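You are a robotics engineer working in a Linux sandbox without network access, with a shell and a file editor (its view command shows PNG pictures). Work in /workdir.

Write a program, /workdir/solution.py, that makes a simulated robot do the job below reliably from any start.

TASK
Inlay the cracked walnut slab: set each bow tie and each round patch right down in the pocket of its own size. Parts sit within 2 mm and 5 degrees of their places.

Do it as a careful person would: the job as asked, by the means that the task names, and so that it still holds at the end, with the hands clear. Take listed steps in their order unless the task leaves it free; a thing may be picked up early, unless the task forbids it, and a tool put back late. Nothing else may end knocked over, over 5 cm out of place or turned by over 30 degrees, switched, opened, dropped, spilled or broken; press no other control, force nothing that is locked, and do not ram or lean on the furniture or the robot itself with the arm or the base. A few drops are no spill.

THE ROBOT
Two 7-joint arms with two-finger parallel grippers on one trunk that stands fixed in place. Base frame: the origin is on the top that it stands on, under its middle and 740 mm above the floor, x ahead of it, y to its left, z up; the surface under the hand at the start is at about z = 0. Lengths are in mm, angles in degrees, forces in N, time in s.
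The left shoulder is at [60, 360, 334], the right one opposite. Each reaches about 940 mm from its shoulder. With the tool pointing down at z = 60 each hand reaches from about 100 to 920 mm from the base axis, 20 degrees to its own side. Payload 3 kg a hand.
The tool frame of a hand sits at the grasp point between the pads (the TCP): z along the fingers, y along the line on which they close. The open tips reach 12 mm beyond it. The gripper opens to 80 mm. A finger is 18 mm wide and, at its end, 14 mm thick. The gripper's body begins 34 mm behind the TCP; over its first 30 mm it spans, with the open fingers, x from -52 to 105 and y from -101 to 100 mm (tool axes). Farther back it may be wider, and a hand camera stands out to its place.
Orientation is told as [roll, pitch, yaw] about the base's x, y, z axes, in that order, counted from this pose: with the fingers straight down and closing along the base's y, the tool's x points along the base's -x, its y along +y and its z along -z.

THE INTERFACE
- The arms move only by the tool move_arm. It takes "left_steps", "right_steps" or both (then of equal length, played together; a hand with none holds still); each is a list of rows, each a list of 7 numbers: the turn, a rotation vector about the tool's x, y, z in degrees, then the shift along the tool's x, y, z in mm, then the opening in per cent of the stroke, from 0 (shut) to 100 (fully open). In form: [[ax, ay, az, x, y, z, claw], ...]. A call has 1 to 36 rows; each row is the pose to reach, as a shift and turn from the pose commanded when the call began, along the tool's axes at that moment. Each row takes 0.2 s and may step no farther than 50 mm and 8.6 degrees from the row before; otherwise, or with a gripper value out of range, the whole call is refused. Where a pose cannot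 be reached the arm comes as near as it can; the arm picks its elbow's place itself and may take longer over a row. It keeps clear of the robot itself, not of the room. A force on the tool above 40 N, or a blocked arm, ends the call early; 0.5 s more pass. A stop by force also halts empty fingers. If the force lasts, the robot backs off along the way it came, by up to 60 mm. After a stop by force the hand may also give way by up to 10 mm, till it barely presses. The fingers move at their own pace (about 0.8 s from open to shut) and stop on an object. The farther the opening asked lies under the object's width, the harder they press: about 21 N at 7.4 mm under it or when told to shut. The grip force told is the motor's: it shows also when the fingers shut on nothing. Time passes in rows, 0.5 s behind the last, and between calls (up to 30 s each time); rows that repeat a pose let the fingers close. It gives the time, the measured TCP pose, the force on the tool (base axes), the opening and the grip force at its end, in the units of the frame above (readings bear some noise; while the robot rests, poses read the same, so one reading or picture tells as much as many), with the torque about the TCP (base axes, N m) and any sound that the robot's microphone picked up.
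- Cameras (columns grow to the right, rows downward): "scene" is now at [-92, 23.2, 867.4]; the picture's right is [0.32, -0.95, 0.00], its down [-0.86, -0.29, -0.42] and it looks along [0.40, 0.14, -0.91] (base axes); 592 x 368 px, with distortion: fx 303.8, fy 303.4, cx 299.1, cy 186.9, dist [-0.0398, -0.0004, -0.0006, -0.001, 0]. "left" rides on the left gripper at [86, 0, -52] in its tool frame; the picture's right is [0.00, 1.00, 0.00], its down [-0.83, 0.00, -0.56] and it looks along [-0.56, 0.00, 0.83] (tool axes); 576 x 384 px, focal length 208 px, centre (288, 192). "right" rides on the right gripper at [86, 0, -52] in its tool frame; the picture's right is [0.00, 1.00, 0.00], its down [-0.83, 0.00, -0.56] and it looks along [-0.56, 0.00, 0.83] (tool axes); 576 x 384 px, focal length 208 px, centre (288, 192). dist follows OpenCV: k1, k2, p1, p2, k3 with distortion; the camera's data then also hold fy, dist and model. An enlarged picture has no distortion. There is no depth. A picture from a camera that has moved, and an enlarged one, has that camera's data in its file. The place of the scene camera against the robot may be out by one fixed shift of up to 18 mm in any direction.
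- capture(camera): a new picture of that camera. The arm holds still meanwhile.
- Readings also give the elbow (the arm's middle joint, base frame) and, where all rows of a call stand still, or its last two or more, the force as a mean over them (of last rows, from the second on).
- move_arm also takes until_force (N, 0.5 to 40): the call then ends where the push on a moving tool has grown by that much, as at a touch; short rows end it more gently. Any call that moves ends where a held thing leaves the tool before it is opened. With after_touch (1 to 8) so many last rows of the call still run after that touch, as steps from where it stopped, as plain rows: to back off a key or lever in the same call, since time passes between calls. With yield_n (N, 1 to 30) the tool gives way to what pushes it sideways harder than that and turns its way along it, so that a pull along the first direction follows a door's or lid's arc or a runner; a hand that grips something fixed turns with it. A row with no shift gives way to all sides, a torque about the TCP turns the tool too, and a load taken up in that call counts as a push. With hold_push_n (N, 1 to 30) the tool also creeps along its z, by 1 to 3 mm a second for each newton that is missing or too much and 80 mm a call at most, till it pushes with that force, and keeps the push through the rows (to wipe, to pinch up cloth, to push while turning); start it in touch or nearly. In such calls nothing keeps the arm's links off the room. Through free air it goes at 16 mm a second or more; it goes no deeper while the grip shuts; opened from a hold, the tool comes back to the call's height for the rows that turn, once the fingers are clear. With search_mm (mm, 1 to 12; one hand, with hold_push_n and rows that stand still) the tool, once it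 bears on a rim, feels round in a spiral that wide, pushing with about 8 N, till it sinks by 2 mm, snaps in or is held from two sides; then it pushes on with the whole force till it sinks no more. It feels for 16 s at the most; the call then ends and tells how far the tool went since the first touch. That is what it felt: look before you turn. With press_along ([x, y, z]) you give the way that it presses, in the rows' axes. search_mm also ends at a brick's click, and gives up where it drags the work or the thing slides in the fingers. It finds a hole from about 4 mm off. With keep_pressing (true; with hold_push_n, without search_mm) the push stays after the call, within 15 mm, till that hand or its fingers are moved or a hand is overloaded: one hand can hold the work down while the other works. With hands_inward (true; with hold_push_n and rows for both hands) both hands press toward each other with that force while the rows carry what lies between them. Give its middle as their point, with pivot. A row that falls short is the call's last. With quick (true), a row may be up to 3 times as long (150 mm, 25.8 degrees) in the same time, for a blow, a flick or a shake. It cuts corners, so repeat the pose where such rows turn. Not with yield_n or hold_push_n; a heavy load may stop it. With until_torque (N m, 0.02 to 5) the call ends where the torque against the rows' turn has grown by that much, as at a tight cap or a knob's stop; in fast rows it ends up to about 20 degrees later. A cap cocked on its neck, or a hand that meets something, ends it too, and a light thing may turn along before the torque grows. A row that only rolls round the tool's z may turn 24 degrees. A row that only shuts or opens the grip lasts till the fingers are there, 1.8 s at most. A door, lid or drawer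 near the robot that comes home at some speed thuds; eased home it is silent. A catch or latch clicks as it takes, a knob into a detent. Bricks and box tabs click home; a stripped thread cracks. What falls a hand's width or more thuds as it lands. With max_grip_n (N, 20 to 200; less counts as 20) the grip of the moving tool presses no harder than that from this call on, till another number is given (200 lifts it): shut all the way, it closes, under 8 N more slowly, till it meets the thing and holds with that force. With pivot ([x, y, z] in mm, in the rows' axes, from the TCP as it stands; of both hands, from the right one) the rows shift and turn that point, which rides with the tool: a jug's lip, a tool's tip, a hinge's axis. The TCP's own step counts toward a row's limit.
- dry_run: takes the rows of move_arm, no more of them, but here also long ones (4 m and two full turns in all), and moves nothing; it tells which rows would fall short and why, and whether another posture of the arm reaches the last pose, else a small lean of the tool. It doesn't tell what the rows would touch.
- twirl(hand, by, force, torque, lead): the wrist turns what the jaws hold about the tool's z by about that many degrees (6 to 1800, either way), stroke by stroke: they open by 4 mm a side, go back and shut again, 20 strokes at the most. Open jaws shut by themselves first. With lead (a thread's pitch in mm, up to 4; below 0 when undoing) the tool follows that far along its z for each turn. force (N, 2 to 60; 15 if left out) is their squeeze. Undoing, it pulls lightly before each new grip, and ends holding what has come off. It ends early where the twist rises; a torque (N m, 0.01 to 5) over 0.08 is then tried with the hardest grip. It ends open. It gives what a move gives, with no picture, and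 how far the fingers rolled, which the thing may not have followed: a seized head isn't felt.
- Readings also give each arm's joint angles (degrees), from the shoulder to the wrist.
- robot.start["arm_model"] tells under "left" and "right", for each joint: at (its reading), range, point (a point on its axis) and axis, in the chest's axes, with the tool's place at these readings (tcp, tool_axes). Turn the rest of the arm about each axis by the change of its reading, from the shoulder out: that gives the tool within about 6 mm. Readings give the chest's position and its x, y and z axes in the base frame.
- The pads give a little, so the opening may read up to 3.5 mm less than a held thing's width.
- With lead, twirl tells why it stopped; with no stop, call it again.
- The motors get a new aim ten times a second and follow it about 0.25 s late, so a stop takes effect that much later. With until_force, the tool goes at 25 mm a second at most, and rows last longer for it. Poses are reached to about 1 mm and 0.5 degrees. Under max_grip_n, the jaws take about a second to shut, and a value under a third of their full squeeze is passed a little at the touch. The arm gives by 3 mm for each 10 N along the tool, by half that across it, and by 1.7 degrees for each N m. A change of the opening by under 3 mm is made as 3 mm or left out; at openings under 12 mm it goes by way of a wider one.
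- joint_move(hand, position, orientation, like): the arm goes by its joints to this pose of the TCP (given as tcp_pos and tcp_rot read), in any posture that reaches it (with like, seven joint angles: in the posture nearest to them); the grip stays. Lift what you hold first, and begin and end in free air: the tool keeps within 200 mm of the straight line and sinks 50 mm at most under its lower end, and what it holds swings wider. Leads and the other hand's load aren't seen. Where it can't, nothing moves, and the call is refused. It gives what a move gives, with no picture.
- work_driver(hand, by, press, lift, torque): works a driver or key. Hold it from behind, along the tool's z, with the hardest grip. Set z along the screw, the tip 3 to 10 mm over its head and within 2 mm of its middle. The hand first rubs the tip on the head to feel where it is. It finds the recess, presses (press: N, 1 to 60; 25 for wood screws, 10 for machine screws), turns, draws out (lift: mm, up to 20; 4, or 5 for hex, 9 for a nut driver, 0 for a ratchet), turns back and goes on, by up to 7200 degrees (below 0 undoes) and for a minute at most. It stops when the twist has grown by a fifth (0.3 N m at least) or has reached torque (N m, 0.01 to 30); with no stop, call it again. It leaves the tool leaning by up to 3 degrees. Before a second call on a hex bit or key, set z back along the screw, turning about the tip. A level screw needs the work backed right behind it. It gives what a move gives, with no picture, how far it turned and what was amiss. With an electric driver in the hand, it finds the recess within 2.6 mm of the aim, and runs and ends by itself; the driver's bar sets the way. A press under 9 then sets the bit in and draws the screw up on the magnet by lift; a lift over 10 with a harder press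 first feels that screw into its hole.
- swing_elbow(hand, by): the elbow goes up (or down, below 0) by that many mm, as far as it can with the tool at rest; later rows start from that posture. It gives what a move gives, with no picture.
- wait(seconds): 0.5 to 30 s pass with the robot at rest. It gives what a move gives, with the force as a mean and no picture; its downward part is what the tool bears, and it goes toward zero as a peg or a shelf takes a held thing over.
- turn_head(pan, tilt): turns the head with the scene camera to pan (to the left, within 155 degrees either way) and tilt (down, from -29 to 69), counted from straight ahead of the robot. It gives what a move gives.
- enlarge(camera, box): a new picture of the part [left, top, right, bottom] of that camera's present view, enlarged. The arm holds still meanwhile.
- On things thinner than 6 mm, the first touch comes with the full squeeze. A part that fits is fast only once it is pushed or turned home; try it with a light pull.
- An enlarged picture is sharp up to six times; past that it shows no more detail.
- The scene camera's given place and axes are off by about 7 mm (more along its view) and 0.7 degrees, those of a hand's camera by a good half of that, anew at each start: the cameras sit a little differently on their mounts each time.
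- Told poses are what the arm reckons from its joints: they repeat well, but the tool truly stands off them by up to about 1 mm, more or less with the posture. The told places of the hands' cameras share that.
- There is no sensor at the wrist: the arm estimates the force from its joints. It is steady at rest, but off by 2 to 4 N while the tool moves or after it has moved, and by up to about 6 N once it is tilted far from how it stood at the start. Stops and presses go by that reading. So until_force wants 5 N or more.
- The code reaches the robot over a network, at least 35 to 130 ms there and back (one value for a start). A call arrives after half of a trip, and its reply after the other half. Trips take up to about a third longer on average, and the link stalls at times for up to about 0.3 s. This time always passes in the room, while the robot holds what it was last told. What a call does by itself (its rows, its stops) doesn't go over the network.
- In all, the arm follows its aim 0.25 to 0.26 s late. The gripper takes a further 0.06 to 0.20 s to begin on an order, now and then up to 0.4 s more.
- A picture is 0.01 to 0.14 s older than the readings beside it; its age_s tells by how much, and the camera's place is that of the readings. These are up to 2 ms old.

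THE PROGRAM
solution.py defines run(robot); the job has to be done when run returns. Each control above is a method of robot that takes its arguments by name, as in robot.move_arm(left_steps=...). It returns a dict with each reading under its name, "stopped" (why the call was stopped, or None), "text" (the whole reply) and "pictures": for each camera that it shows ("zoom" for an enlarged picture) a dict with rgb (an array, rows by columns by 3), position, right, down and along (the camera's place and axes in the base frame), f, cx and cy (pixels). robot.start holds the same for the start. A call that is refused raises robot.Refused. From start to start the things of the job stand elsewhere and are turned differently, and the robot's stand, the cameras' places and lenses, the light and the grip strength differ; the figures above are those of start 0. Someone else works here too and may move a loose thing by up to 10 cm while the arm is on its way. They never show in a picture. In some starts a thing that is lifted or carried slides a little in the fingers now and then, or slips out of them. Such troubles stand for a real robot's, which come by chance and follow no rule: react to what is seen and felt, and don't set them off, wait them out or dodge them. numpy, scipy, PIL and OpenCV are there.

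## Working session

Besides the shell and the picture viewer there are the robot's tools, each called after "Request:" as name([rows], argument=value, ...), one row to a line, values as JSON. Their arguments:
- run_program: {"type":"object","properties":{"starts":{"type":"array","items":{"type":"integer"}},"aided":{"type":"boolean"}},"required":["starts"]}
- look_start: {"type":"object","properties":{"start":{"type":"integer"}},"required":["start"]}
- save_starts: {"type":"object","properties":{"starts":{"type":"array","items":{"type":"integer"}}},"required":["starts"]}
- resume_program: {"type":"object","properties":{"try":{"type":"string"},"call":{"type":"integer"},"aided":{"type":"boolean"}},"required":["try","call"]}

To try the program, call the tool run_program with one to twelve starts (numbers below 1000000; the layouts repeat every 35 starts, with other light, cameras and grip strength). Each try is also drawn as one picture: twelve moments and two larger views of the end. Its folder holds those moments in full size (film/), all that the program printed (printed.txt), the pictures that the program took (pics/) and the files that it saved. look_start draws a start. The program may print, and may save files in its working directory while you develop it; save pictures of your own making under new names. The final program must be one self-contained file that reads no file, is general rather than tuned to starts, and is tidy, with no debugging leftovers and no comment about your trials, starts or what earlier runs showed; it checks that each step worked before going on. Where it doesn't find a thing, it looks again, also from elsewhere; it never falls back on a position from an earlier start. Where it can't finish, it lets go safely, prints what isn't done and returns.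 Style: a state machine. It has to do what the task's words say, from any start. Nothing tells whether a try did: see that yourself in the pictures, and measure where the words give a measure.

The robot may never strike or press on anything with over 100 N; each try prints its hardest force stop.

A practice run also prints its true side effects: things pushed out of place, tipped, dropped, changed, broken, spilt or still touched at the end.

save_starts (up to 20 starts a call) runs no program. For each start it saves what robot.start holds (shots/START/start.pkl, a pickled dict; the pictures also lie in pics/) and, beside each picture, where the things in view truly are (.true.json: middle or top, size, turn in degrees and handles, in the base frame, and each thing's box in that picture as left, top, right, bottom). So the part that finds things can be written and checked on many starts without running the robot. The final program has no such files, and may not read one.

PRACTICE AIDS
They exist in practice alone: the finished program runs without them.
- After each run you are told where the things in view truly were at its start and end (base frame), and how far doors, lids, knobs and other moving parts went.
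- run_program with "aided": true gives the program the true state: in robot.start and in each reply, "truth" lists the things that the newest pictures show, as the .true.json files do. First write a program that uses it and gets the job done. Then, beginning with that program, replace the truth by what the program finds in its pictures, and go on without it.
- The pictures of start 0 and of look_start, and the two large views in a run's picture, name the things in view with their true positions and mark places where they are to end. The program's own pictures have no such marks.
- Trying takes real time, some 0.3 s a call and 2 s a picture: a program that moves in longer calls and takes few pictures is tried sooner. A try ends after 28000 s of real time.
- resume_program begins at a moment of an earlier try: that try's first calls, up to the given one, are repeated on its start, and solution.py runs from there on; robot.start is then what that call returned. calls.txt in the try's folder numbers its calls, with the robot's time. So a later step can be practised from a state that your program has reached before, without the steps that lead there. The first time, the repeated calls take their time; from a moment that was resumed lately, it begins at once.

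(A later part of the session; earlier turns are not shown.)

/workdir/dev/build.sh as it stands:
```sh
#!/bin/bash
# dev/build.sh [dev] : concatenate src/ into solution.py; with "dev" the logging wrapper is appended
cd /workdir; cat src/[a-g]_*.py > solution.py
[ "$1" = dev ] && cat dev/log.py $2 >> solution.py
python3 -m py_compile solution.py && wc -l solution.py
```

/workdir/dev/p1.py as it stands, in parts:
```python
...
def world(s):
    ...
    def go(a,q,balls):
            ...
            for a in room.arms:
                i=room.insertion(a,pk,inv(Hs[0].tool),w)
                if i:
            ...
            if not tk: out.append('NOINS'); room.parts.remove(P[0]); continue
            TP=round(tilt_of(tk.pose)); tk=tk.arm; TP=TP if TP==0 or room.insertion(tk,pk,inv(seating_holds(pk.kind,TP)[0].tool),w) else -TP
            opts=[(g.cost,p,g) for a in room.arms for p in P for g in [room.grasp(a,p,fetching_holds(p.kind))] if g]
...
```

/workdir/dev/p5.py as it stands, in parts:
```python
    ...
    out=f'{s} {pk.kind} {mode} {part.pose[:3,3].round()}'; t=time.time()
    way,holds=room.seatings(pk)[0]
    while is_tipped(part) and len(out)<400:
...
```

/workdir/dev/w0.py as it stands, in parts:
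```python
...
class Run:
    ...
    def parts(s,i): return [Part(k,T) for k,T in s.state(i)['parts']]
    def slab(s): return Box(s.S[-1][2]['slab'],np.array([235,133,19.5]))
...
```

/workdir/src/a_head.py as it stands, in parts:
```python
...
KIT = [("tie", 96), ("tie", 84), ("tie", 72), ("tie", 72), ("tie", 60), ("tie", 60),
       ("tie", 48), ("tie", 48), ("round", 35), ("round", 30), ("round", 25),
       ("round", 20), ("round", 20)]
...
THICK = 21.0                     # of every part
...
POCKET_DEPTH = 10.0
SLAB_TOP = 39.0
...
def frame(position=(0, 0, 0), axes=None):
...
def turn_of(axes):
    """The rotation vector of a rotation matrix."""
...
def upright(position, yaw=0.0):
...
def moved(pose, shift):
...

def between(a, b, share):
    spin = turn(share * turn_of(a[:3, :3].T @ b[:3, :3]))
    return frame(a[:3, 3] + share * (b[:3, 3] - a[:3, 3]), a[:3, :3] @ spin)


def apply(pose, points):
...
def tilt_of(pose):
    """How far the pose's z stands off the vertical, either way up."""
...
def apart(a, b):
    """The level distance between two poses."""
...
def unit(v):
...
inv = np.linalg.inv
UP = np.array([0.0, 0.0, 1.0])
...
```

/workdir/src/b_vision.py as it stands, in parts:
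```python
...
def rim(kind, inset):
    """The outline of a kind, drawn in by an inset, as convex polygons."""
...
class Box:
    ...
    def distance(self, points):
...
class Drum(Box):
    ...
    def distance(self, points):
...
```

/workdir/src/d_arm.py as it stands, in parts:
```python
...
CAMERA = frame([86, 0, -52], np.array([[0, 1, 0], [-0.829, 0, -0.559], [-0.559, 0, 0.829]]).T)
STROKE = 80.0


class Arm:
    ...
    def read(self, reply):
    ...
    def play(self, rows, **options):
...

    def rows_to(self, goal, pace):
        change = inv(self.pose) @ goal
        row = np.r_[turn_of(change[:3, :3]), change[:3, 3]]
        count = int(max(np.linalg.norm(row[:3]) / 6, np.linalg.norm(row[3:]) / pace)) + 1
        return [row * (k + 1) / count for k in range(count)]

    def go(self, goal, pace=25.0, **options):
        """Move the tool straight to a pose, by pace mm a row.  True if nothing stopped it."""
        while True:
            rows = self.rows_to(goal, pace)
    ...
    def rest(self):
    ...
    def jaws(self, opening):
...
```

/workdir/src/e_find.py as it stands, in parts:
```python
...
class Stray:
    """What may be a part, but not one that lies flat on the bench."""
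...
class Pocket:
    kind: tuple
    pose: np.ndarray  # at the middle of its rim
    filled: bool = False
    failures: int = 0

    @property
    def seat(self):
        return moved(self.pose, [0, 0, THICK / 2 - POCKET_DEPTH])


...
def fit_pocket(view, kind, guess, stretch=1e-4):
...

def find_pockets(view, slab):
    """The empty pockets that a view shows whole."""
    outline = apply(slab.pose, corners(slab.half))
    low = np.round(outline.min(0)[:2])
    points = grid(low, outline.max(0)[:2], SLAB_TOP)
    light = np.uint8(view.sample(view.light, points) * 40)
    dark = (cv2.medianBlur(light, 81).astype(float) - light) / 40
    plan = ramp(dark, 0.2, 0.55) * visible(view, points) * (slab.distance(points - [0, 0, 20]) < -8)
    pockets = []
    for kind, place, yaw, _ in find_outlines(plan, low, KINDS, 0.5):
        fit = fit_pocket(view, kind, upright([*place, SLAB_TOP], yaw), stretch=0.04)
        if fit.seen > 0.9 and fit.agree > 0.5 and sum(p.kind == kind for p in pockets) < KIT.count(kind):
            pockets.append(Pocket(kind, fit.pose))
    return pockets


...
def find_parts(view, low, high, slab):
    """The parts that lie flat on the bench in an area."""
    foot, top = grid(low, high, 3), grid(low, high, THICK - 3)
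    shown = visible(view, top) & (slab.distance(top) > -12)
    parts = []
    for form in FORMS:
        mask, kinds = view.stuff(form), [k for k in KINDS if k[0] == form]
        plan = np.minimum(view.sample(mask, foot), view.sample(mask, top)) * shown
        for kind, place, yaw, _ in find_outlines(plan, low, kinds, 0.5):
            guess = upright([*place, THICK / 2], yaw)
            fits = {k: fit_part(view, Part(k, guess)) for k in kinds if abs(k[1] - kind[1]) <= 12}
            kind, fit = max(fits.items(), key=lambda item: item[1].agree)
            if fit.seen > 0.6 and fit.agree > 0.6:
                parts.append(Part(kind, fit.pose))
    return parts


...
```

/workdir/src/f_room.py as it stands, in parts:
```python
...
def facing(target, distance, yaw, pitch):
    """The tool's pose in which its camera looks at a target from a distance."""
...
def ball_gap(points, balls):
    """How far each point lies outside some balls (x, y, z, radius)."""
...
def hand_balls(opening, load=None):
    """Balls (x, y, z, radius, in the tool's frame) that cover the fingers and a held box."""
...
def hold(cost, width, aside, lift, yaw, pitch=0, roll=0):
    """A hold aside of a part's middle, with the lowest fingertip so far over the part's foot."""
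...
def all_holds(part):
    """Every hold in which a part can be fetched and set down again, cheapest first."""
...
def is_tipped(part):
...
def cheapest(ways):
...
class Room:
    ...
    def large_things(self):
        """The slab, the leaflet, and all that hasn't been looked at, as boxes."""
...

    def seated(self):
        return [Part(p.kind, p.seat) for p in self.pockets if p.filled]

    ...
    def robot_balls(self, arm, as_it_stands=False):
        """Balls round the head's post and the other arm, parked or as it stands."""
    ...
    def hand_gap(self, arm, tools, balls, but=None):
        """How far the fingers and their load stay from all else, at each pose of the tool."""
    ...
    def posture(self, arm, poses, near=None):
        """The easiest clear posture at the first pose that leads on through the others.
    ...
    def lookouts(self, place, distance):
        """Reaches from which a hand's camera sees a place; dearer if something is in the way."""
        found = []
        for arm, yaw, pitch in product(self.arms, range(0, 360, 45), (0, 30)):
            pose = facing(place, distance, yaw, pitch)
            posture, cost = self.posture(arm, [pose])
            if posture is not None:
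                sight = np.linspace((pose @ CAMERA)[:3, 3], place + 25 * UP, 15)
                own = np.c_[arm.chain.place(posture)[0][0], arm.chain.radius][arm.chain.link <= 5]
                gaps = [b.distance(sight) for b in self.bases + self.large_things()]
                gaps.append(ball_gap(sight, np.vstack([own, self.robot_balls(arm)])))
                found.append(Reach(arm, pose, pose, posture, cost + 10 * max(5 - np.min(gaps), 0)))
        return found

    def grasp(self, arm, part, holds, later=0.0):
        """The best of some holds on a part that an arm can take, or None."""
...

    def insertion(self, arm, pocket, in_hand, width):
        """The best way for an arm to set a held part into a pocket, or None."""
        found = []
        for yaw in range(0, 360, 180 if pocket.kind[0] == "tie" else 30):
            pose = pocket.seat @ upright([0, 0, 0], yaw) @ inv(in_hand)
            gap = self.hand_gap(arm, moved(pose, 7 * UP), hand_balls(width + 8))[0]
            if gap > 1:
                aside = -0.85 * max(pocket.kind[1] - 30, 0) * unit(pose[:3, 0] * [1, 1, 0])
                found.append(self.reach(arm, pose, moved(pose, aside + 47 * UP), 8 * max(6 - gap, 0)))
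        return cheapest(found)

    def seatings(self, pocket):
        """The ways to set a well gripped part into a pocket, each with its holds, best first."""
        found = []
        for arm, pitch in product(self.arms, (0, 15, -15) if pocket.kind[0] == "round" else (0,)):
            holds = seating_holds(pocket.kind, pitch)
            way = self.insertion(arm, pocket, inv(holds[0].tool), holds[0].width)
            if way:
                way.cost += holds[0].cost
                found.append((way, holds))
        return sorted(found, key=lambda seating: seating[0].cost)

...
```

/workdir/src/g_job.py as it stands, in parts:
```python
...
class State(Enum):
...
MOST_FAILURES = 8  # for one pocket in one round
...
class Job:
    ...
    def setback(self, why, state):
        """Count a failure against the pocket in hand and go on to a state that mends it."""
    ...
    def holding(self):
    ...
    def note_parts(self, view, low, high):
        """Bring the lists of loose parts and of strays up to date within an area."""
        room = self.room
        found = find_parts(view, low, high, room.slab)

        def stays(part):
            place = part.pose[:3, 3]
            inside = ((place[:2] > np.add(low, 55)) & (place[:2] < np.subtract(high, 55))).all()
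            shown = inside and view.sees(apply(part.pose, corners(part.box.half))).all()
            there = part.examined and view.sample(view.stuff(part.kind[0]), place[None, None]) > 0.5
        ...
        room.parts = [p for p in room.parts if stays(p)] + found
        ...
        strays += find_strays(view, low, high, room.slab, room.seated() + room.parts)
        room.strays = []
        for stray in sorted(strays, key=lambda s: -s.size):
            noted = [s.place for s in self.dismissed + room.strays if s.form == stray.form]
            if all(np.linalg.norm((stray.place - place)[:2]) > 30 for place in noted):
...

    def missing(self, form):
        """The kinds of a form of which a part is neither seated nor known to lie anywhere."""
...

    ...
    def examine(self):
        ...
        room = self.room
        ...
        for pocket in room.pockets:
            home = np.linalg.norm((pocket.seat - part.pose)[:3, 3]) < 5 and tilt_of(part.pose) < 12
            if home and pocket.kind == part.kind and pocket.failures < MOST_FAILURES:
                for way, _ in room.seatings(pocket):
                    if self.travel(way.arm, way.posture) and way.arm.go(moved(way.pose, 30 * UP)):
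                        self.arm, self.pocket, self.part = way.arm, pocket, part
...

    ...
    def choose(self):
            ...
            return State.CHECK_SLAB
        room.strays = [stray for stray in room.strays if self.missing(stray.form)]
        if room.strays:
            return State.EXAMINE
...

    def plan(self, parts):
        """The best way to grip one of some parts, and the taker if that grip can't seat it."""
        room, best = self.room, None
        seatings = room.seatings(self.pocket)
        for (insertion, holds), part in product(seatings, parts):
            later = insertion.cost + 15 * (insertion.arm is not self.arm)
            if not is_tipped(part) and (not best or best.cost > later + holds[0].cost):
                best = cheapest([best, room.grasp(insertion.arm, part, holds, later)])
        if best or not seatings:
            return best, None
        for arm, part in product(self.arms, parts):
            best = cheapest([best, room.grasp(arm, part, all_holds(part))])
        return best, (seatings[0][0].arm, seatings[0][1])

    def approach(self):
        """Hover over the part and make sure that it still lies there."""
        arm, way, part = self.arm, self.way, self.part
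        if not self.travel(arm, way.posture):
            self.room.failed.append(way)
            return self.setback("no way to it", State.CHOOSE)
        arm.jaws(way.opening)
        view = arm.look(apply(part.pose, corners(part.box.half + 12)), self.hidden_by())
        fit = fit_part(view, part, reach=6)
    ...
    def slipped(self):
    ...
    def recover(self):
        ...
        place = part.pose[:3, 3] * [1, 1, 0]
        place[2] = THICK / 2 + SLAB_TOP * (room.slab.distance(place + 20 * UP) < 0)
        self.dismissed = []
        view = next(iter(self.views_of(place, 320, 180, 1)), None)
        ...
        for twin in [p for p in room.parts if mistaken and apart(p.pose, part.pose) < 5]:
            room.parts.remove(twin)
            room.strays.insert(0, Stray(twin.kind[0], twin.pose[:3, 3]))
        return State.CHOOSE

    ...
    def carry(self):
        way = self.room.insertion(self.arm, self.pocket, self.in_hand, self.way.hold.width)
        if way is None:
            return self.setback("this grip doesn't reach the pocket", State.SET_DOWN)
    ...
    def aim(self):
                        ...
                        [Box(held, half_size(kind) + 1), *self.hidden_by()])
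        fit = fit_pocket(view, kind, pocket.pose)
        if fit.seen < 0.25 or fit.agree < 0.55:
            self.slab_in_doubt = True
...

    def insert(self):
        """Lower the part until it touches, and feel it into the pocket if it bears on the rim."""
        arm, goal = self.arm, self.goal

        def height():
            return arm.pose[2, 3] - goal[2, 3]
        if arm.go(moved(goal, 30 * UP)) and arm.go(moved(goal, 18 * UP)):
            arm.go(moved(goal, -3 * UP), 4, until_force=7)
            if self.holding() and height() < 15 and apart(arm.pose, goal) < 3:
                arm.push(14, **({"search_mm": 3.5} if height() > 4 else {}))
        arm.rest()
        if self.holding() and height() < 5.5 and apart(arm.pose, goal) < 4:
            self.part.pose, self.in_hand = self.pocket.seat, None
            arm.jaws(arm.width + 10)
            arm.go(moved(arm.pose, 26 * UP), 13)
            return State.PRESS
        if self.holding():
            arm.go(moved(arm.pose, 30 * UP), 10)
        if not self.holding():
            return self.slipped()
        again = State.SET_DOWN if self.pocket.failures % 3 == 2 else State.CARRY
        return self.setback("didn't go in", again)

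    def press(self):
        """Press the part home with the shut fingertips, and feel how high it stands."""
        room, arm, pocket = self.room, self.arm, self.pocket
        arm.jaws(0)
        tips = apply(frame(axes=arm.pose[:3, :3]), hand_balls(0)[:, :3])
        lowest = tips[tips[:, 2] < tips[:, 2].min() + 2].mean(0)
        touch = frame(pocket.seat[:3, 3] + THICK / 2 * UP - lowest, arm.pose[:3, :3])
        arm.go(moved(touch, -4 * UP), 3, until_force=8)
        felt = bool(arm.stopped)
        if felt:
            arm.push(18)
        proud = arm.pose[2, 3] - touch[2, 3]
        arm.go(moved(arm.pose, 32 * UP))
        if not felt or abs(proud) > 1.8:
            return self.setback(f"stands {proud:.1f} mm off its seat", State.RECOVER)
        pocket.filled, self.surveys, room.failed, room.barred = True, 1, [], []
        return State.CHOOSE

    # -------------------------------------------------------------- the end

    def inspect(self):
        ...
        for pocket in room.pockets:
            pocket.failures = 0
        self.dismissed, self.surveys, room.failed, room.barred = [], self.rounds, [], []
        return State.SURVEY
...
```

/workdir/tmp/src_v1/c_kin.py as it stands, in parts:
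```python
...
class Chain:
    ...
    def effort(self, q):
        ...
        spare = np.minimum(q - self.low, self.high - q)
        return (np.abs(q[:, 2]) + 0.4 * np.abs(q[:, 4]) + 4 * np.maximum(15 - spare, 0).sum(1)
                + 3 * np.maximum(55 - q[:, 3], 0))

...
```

```bash
cd /workdir && cat > dev/q3.py <<'E'
import sys; __name__='m'
exec(open('/workdir/dev/p1.py').read())
room,_=world(11)
for a in room.arms: a.joints=a.parked
for place in ([240,-380,50],[85,-490,10],[108,46,10],[54,181,10],[470,-200,10],[177,277,10]):
  for dist in (240,):
    L=[]
    for arm, yaw, pitch in product(room.arms, range(0, 360, 45), (-15,0,15,30)):
        pose = facing(np.array(place,float), dist, yaw, pitch); posture, cost = room.posture(arm, [pose])
        if posture is not None:
            sight = np.linspace((pose @ CAMERA)[:3, 3], place + 25 * UP, 15)
            own = np.c_[arm.chain.place(posture)[0][0], arm.chain.radius][arm.chain.link <= 5]
            gaps = [b.distance(sight) for b in room.bases + room.large_things()]; gaps.append(ball_gap(sight, np.vstack([own, room.robot_balls(arm)])))
            L.append(f'{arm.name[0]}{yaw}/{pitch}:{cost:.0f}+{10*max(5-np.min(gaps),0):.0f}')
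    print(place,dist,' '.join(L))
E
python3 dev/q3.py; grep -n "== EXAMINE" runs/018_start11/log.txt | head -3
```

```text
[240, -380, 50] 240 l0/15:29+0 l45/30:16+0 l180/0:80+0 l225/-15:9+0 l225/0:92+0 r0/30:31+0 r45/30:65+0 r135/-15:56+0 r180/-15:39+0 r225/-15:111+0 r315/30:47+0
[85, -490, 10] 240 r45/0:245+0 r90/0:219+0 r135/0:223+0
[108, 46, 10] 240 l0/15:47+0 l0/30:21+0 l45/0:110+11 l45/15:101+0 l45/30:157+0 l90/-15:23+0 l90/0:52+0 l90/15:140+0 l90/30:97+0 l135/-15:19+0 l135/0:21+0 l135/15:117+0 l180/-15:25+0 l180/0:39+0 l180/15:57+0 l225/-15:99+0 l225/0:132+0 l225/15:31+0 l225/30:161+0 l270/-15:110+0 l270/15:15+0 l270/30:98+0 l315/-15:171+0 l315/15:21+0 l315/30:11+0 r0/15:14+0 r0/30:55+0 r45/0:17+11 r45/15:11+0 r45/30:12+0 r90/-15:145+0 r90/0:56+0 r90/15:15+0 r135/-15:41+0 r135/0:5+0 r135/15:43+0 r180/-15:18+0 r180/0:5+0 r180/15:16+0 r225/-15:6+0 r225/0:21+0 r225/15:16+0 r225/30:99+0 r270/0:29+0 r270/15:18+0 r270/30:88+0 r315/-15:129+0 r315/15:16+0 r315/30:41+0
[54, 181, 10] 240 l0/0:247+0 l45/15:164+0 l90/-15:46+0 l135/-15:129+0 l135/15:159+0 l180/0:228+0 l270/30:40+0 l315/30:107+0 r0/-15:124+0 r0/0:124+0 r0/30:62+0 r45/0:103+0 r90/-15:76+0 r90/0:103+0 r135/-15:15+0 r135/0:7+0 r180/-15:11+0 r180/15:89+0 r180/30:118+0 r225/15:96+0 r270/15:90+0 r270/30:66+0 r315/15:85+0 r315/30:36+0
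[470, -200, 10] 240 l0/-15:10+0 l0/0:0+0 l0/15:24+0 l45/-15:35+0 l45/0:1+0 l135/30:14+0 l180/30:20+0 l225/30:15+0 l315/-15:3+0 l315/0:1+0 r0/-15:55+0 r0/0:6+0 r0/15:27+0 r45/-15:52+0 r45/0:3+0 r135/30:25+0 r180/30:52+0 r225/30:74+0 r315/-15:67+0 r315/0:12+0
[177, 277, 10] 240 l90/0:222+0 l135/0:216+0 l180/0:218+0 l315/30:137+0 r0/30:56+0 r45/30:102+0 r90/-15:6+0 r135/-15:12+0 r135/0:53+0 r180/-15:21+0 r180/0:94+0 r270/30:34+0 r315/30:57+0
851:== EXAMINE ('round', 20)
1145:== EXAMINE ('round', 20)
1207:== EXAMINE ('round', 20)
```

```bash
cd /workdir && cp -r src tmp/src_018 && python3 - <<'E'
import re
def sub(f,a,b,n=1):
    p=f'/workdir/src/{f}.py'; s=open(p).read(); assert s.count(a)==n,(f,a,s.count(a)); open(p,'w').write(s.replace(a,b))

# --- kinematics: keep the wrist unflipped where possible
sub('c_kin','''        return (np.abs(q[:, 2]) + 0.4 * np.abs(q[:, 4]) + 4 * np.maximum(15 - spare, 0).sum(1)
                + 3 * np.maximum(55 - q[:, 3], 0))''',
'''        return (np.abs(q[:, 2]) + 0.4 * np.abs(q[:, 4]) + np.maximum(np.abs(q[:, 4]) - 70, 0)
                + 4 * np.maximum(15 - spare, 0).sum(1) + 3 * np.maximum(55 - q[:, 3], 0))''')

# --- arm: rows from poses, twist
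sub('d_arm','''    def rows_to(self, goal, pace):
        change = inv(self.pose) @ goal
        row = np.r_[turn_of(change[:3, :3]), change[:3, 3]]
        count =''','''    def row_to(self, goal):
        change = inv(self.pose) @ goal
        return np.r_[turn_of(change[:3, :3]), change[:3, 3]]

    def rows_to(self, goal, pace):
        row = self.row_to(goal)
        count =''')
sub('d_arm','''        change = inv(self.pose) @ goal
        return np.hypot(np.linalg.norm(change[:3, 3]), 0.7 * np.linalg.norm(turn_of(change[:3, :3])))

    def push(self, force, **options):
        """Press straight down with a force."""
        down = -self.pose[2, :3]
        self.play([np.zeros(6)] * 3, hold_push_n=force, press_along=down.tolist(), **options)
''','''        return np.linalg.norm(self.row_to(goal) * [0.7, 0.7, 0.7, 1, 1, 1])

    def push(self, force, rows=np.zeros((3, 6)), **options):
        """Press straight down with a force."""
        self.play(rows, hold_push_n=force, press_along=(-self.pose[2, :3]).tolist(), **options)

    def twist(self, force, centre):
        """Press straight down while turning to and fro about the vertical through a point."""
        angles = TWIST * np.array([0.5, 1, 0.5, 0, -0.5, -1, -0.5, 0, 0.5, 1, 0.5, 0])
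        self.push(force, [self.row_to(turned(self.pose, centre, angle)) for angle in angles])
''')
sub('d_arm','STROKE = 80.0\n','STROKE = 80.0\nTWIST = 7.0  # each way, to work a round patch into its pocket\n')
sub('a_head','''def between(a, b, share):''','''def turned(pose, centre, angle):
    """A pose turned about the vertical through a point."""
    return upright(centre, angle) @ moved(pose, -centre)


def between(a, b, share):''')

# --- finding
sub('e_find','''    failures: int = 0
''','''    failures: int = 0
    presses: int = 0  # on the part that now lies in or on it
''')
sub('e_find','''def find_pockets(view, slab):''','''def refit_pocket(view, pocket):
    """Fit a known pocket closely, from several guesses if need be: its walls have edges too."""
    fits = []
    for x, y in ((0, 0), (0, 1.5), (0, -1.5), (2, 0), (-2, 0), (0, 3.5), (0, -3.5)):
        fits.append(fit_pocket(view, pocket.kind, pocket.pose @ frame([x, y, 0])))
        if fits[-1].agree > 0.9:
            break
    return max(fits, key=lambda fit: fit.agree)


def find_pockets(view, slab):''')
sub('e_find','if fit.seen > 0.6 and fit.agree > 0.6:','if fit.seen > 0.6 and fit.agree > 0.75:')

# --- room
sub('f_room','product(self.arms, range(0, 360, 45), (0, 30)):','product(self.arms, range(0, 360, 45), (-15, 0, 15, 30)):')
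sub('f_room','''    def insertion(self, arm, pocket, in_hand, width):
        """The best way for an arm to set a held part into a pocket, or None."""
        found = []
        for yaw in range(0, 360, 180 if pocket.kind[0] == "tie" else 30):
            pose = pocket.seat @ upright([0, 0, 0], yaw) @ inv(in_hand)
            gap = self.hand_gap(arm, moved(pose, 7 * UP), hand_balls(width + 8))[0]
''','''    def insertion(self, arm, pocket, part, in_hand, width):
        """The best way for an arm to set a held part into a pocket, or None."""
        spacing, twists = (180, [0]) if pocket.kind[0] == "tie" else (30, [-TWIST, 0, TWIST])
        found = []
        for yaw in range(0, 360, spacing):
            pose = pocket.seat @ upright([0, 0, 0], yaw) @ inv(in_hand)
            swept = [turned(moved(pose, 7 * UP), pocket.pose[:3, 3], angle) for angle in twists]
            gap = self.hand_gap(arm, swept, hand_balls(width + 8), but=part).min()
''')
sub('f_room','def seatings(self, pocket):','def seatings(self, pocket, part):')
sub('f_room','self.insertion(arm, pocket, inv(holds[0].tool), holds[0].width)','self.insertion(arm, pocket, part, inv(holds[0].tool), holds[0].width)')

# --- job
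sub('g_job','''            home = np.linalg.norm((pocket.seat - part.pose)[:3, 3]) < 5 and tilt_of(part.pose) < 12
            if home and pocket.kind == part.kind and pocket.failures < MOST_FAILURES:
                for way, _ in room.seatings(pocket):
''','''            home = apart(pocket.pose, part.pose) < 4 and tilt_of(part.pose) < 15
            if home and pocket.kind == part.kind and pocket.presses < 2:
                for way, _ in room.seatings(pocket, part):
''')
sub('g_job','''        room.strays = [stray for stray in room.strays if self.missing(stray.form)]
''','''        seated = [part.kind for part in room.seated()]
        for part in [p for p in room.parts if seated.count(p.kind) == KIT.count(p.kind)]:
            self.doubt(part)
        room.strays = [stray for stray in room.strays if self.missing(stray.form)]
''')
sub('g_job','''    def missing(self, form):''','''    def doubt(self, part):
        """Count a loose part as a stray, since it can't be what it was taken for."""
        self.room.parts.remove(part)
        self.room.strays.insert(0, Stray(part.kind[0], part.pose[:3, 3]))

    def missing(self, form):''')
sub('g_job','''            room.parts.remove(twin)
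            room.strays.insert(0, Stray(twin.kind[0], twin.pose[:3, 3]))
''','''            self.doubt(twin)
''')
s=open('/workdir/src/g_job.py').read()
a=s.index('    def plan(self, parts):'); b=s.index('    def approach(self):')
s=s[:a]+'''    def plan(self, parts):
        """The best way to grip one of some parts, and the taker if that grip can't seat it."""
        room = self.room
        on_slab = [part for part in parts if part.pose[2, 3] > SLAB_TOP - POCKET_DEPTH + THICK / 4
                   and room.slab.distance(moved(part.pose, -30 * UP)[:3, 3]) < 0]
        for group in (on_slab, parts):
            best, takers = None, {}
            for part in group:
                for insertion, holds in room.seatings(self.pocket, part):
                    takers.setdefault(part, (insertion.arm, holds))
                    later = insertion.cost + 15 * (insertion.arm is not self.arm)
                    if not is_tipped(part) and (not best or best.cost > later + holds[0].cost):
                        best = cheapest([best, room.grasp(insertion.arm, part, holds, later)])
            if best:
                return best, None
            best = cheapest(room.grasp(arm, part, all_holds(part))
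                            for arm, part in product(self.arms, takers))
            if best:
                return best, takers[best.part]
        return None, None

'''+s[b:]
s=s.replace('''        on_slab = [part for part in parts if part.pose[2, 3] > SLAB_TOP - POCKET_DEPTH + THICK / 4
                   and room.slab.distance(moved(part.pose, -30 * UP)[:3, 3]) < 0]
''','''        on_slab = [p for p in parts if room.on_slab(p.pose[:3, 3])]
''')
s=s.replace('''        place[2] = THICK / 2 + SLAB_TOP * (room.slab.distance(place + 20 * UP) < 0)
''','''        place[2] = THICK / 2 + SLAB_TOP * room.on_slab(place)
''')
s=s.replace('''        way = self.room.insertion(self.arm, self.pocket, self.in_hand, self.way.hold.width)
''','''        way = self.room.insertion(self.arm, self.pocket, self.part, self.in_hand,
                                  self.way.hold.width)
''')
s=s.replace('''        fit = fit_pocket(view, kind, pocket.pose)
        if fit.seen < 0.25 or fit.agree < 0.55:''','''        fit = refit_pocket(view, pocket)
        if fit.seen < 0.25 or fit.agree < 0.7:''')
a=s.index('    def insert(self):'); b=s.index('    # -------------------------------------------------------------- the end')
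s=s[:a]+'''    def insert(self):
        """Lower the part until it touches, and work it in if it bears on the pocket's rim.

        A round patch is twisted rather than slid about, which would tip it between the pads.
        """
        arm, goal, form = self.arm, self.goal, self.part.kind[0]
        along_sight = unit(goal[:3, 0] * [1, 1, 0])  # where the camera's measure is least sure

        def over_goal(height):
            return (self.holding() and apart(arm.pose, goal) < 4
                    and arm.pose[2, 3] - goal[2, 3] < height)
        arm.go(moved(goal, 30 * UP))
        for aside in (0, -1.1, 1.1) if form == "round" else (0,):
            aim = moved(goal, aside * along_sight)
            if arm.go(moved(aim, 17 * UP)):
                arm.go(moved(aim, -3 * UP), 4, until_force=7)
            if over_goal(4) or not over_goal(15):
                break
            if form == "round":
                arm.twist(8, self.pocket.pose[:3, 3])
            else:
                arm.push(10, search_mm=3.5)
            if over_goal(5.5) or not over_goal(15):
                break
        arm.rest()
        if over_goal(5.5):
            self.part.pose, self.in_hand, self.pocket.presses = self.pocket.seat, None, 0
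            arm.jaws(arm.width + 10)
            arm.go(moved(arm.pose, 26 * UP), 13)
            return State.PRESS
        if self.holding():
            arm.go(moved(arm.pose, 30 * UP), 10)
        if not self.holding():
            return self.slipped()
        again = State.SET_DOWN if self.pocket.failures % 3 == 2 else State.CARRY
        return self.setback("didn't go in", again)

    def press(self):
        """Press the part home with the shut fingertips, and feel how high it stands."""
        room, arm, pocket = self.room, self.arm, self.pocket
        pocket.presses += 1
        arm.jaws(0)
        tips = apply(frame(axes=arm.pose[:3, :3]), hand_balls(0)[:, :3])
        lowest = tips[tips[:, 2] < tips[:, 2].min() + 2].mean(0)
        touch = frame(pocket.seat[:3, 3] + THICK / 2 * UP - lowest, arm.pose[:3, :3])
        arm.go(moved(touch, -8 * UP), 2, until_force=8)
        felt = bool(arm.stopped)
        if felt:
            arm.push(13)
        proud = arm.pose[2, 3] - touch[2, 3]
        arm.go(moved(arm.pose, 32 * UP))
        if not felt or abs(proud) > 1.8:
            return self.setback(f"stands {proud:.1f} mm off its seat", State.RECOVER)
        pocket.filled, self.surveys, room.failed, room.barred = True, 1, [], []
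        return State.CHOOSE

'''+s[b:]
s=s.replace('''            pocket.failures = 0
''','''            pocket.failures = pocket.presses = 0
''')
open('/workdir/src/g_job.py','w').write(s)
sub('f_room','''    def seated(self):''','''    def on_slab(self, place):
        return bool(self.slab.distance([*place[:2], SLAB_TOP / 2]) < 0)

    def seated(self):''')
E
sed -i 's/room.insertion(a,pk,/room.insertion(a,pk,None,/; s/room.insertion(tk,pk,/room.insertion(tk,pk,None,/' dev/p1.py; sed -i 's/room.seatings(pk)/room.seatings(pk,None)/' dev/p5.py
python3 dev/evalset.py 2>&1 | grep -v "^   " | cut -c1-200
python3 - <<'E'
exec(open('/workdir/dev/w0.py').read())
import re
for d in sorted(glob.glob('/workdir/runs/018_*')):
    L=open(d+'/log.txt').read().split('\n'); out=[]
    for n,l in enumerate(L):
        if l.startswith('== PRESS'):
            z=[(float(m[1]),float(m[2])) for x in L[n+1:n+5] for m in [re.search(r'\} \[\S+, \S+, (\S+)\] .*F \[\S+, \S+, (\S+)\]',x)] if m]
            out.append('/'.join(f'{a-62.5:.1f}' for a,b in z))
    print(d[-7:],' '.join(out))
E
```

```text
('approach', 'round') 22 agree [1. 1. 1.] margin [1. 1. 1.] dist [0.1 0.3 0.5]
('approach', 'tie') 45 agree [0.99 0.99 1.  ] margin [0.99 0.99 1.  ] dist [0.2 0.5 1.1]
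('hand_AIM', 'round') 20 agree [0.71 0.87 0.97] margin [0.71 0.87 0.97] dist [0.  0.2 3.1]
('hand_AIM', 'tie') 28 agree [0.8  0.85 0.99] margin [0.8  0.85 0.99] dist [0.  0.1 1.2]
('hand_PICK', 'round') 24 agree [0.8  0.85 0.96] margin [0.8  0.85 0.96] dist [0.  0.1 0.1]
('hand_PICK', 'tie') 37 agree [0.31 0.93 0.99] margin [0.31 0.93 0.99] dist [0.  0.1 2.3]
('hand_SET_DOWN', 'round') 1 agree [0.97 0.97 0.97] margin [0.97 0.97 0.97] dist [0.7 0.7 0.7]
('hand_SET_DOWN', 'tie') 5 agree [0.69 0.78 0.95] margin [0.69 0.78 0.95] dist [2.1 2.5 2.7]
('survey', 'round') 24 agree [0.93 0.98 1.  ] margin [0.46 0.47 0.55] dist [1.3 1.7 4.4]
('survey', 'tie') 43 agree [0.95 0.97 1.  ] margin [0.35 0.42 0.47] dist [1.2 2.1 5.5]
start11 -0.1/-0.2 -0.2/-0.2 -0.3/-0.3 -0.3/-0.3 -0.2/-0.3 -0.2/-0.3 -0.1/-0.1 -0.1/-0.2 -0.3/-0.4 0.0/-0.1 -0.3/-0.3 1.6 -0.2/-0.3 1.6/1.4
start13 0.0/-0.1 -0.6/-0.7 0.2/0.1 -0.1/-0.2 0.0/-0.1 -0.5/-0.6 0.1/0.0 -0.5/-0.6 0.4/0.3 -0.4/-0.6 -0.5/-0.5 1.5/1.2 -0.7/-0.9
start15 -0.4/-0.5 -0.2/-0.3 -0.2/-0.2 -0.3/-0.4 -0.2/-0.2 -0.1/-0.2 -0.1/-0.3 -0.2/-0.3 -0.1/-0.3 -0.3/-0.3 1.7/1.4 0.0/-0.2 -0.3/-0.3
start19 -0.4/-0.5 -0.5/-0.6 -0.2/-0.3 -0.1/-0.2 0.1/0.0 -0.1/-0.2 -0.3/-0.4 -0.2/-0.3 1.9/1.7 -0.1/-0.2 -0.2/-0.2 0.1/-0.1 0.0/-0.1
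start23 0.0/-0.1 -0.3/-0.4 -0.2/-0.3 -0.2/-0.2 0.0/-0.1 0.0/-0.1 0.1/0.0 -0.2/-0.3 -0.3/-0.4 -0.1/-0.4 0.0/-0.2 1.7/1.4 1.6/1.4
start29 0.1/0.0 0.1/-0.1 0.1/0.0 0.1/0.1 0.0/-0.1 -0.1/-0.2 -0.1/-0.1 0.1/0.0 0.0/-0.1 -0.1/-0.2 0.0/-0.1 1.6/1.4 0.4/0.2
_start3 -0.3/-0.4 -0.4/-0.4 -0.6/-0.7 -0.1/-0.2 -0.4/-0.4 -0.6/-0.7 -0.4/-0.4 -0.2/-0.2 -0.3/-0.4 -0.3/-0.4 -0.1/-0.2 7.8/2.1 -0.3/-0.4
start30 0.2/0.2 0.2/0.1 -0.2/-0.2 0.2/0.1 0.0/-0.1 0.0/-0.1 0.0/0.0 -0.1/-0.2 0.2/0.1 0.6/0.5 -0.1/-0.2 2.0/1.8 2.3/2.1
```

```bash
cd /workdir && python3 - <<'E'
def sub(f,a,b,n=1):
    p=f'/workdir/src/{f}.py'; s=open(p).read(); assert s.count(a)==n,(f,a,s.count(a)); open(p,'w').write(s.replace(a,b))
sub('g_job','''                    and arm.pose[2, 3] - goal[2, 3] < height)
        arm.go''','''                    and arm.pose[2, 3] - goal[2, 3] < height)

        def on_rim():
            return over_goal(15) and not over_goal(5)
        arm.go''')
sub('g_job','''            if over_goal(4) or not over_goal(15):
                break
            if form == "round":
                arm.twist(8, self.pocket.pose[:3, 3])
            else:
                arm.push(10, search_mm=3.5)
            if over_goal(5.5) or not over_goal(15):
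                break
        arm.rest()
        if over_goal(5.5):''','''            if on_rim() and form == "round":
                arm.twist(8, self.pocket.pose[:3, 3])
            elif on_rim():
                arm.push(11, search_mm=3.5)
            if not on_rim():
                break
        arm.rest()
        if over_goal(5.5):''')
sub('g_job','''        room.strays = []
        for stray in sorted(strays, key=lambda s: -s.size):
''','''        least = 60 if self.surveys < 3 else 0  # faint ones are mostly the slab's own pale grain
        room.strays = []
        for stray in sorted((s for s in strays if s.size > least), key=lambda s: -s.size):
''')
E
dev/build.sh dev && python3 dev/p1.py "[3,13,18,30]" | cut -c1-250
```

```text
2003 solution.py
3 13  rt0:147+3/12 [r143 t23 w17 108,46 69@340,230/12 l] [l71 t0 w60 393,139 16@540,210/21 l] [r187 t45 w23 91,-489 82@380,160/23 l] rt0:49+163/13 rt0:169+46/11 rt0:31+251/13 rt15:113+227/22 21s
13 13  rt0:144+2/13 rt0:238+144/12 rt0:34+163/13 rt0:167+46/11 rt0:9+244/11 rt15:121+228/11 11s
18 13  rt0:157+3/23 [r150 t45 w14 99,-503 61@420,150/12 l] lt0:143+2/22 rt0:39+163/13 rt0:170+46/11 rt0:134+251/12 rt15:171+228/13 18s
30 13  rt0:142+3/12 [l100 t22 w17 111,5 26@460,290/12 l] [l64 t0 w60 407,147 6@440,210/21 l] [r201 t45 w60 159,-501 45@400,150/13 l] rt0:5+163/13 rt0:170+46/11 rt0:16+246/13 rt15:134+228/12 29s
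```

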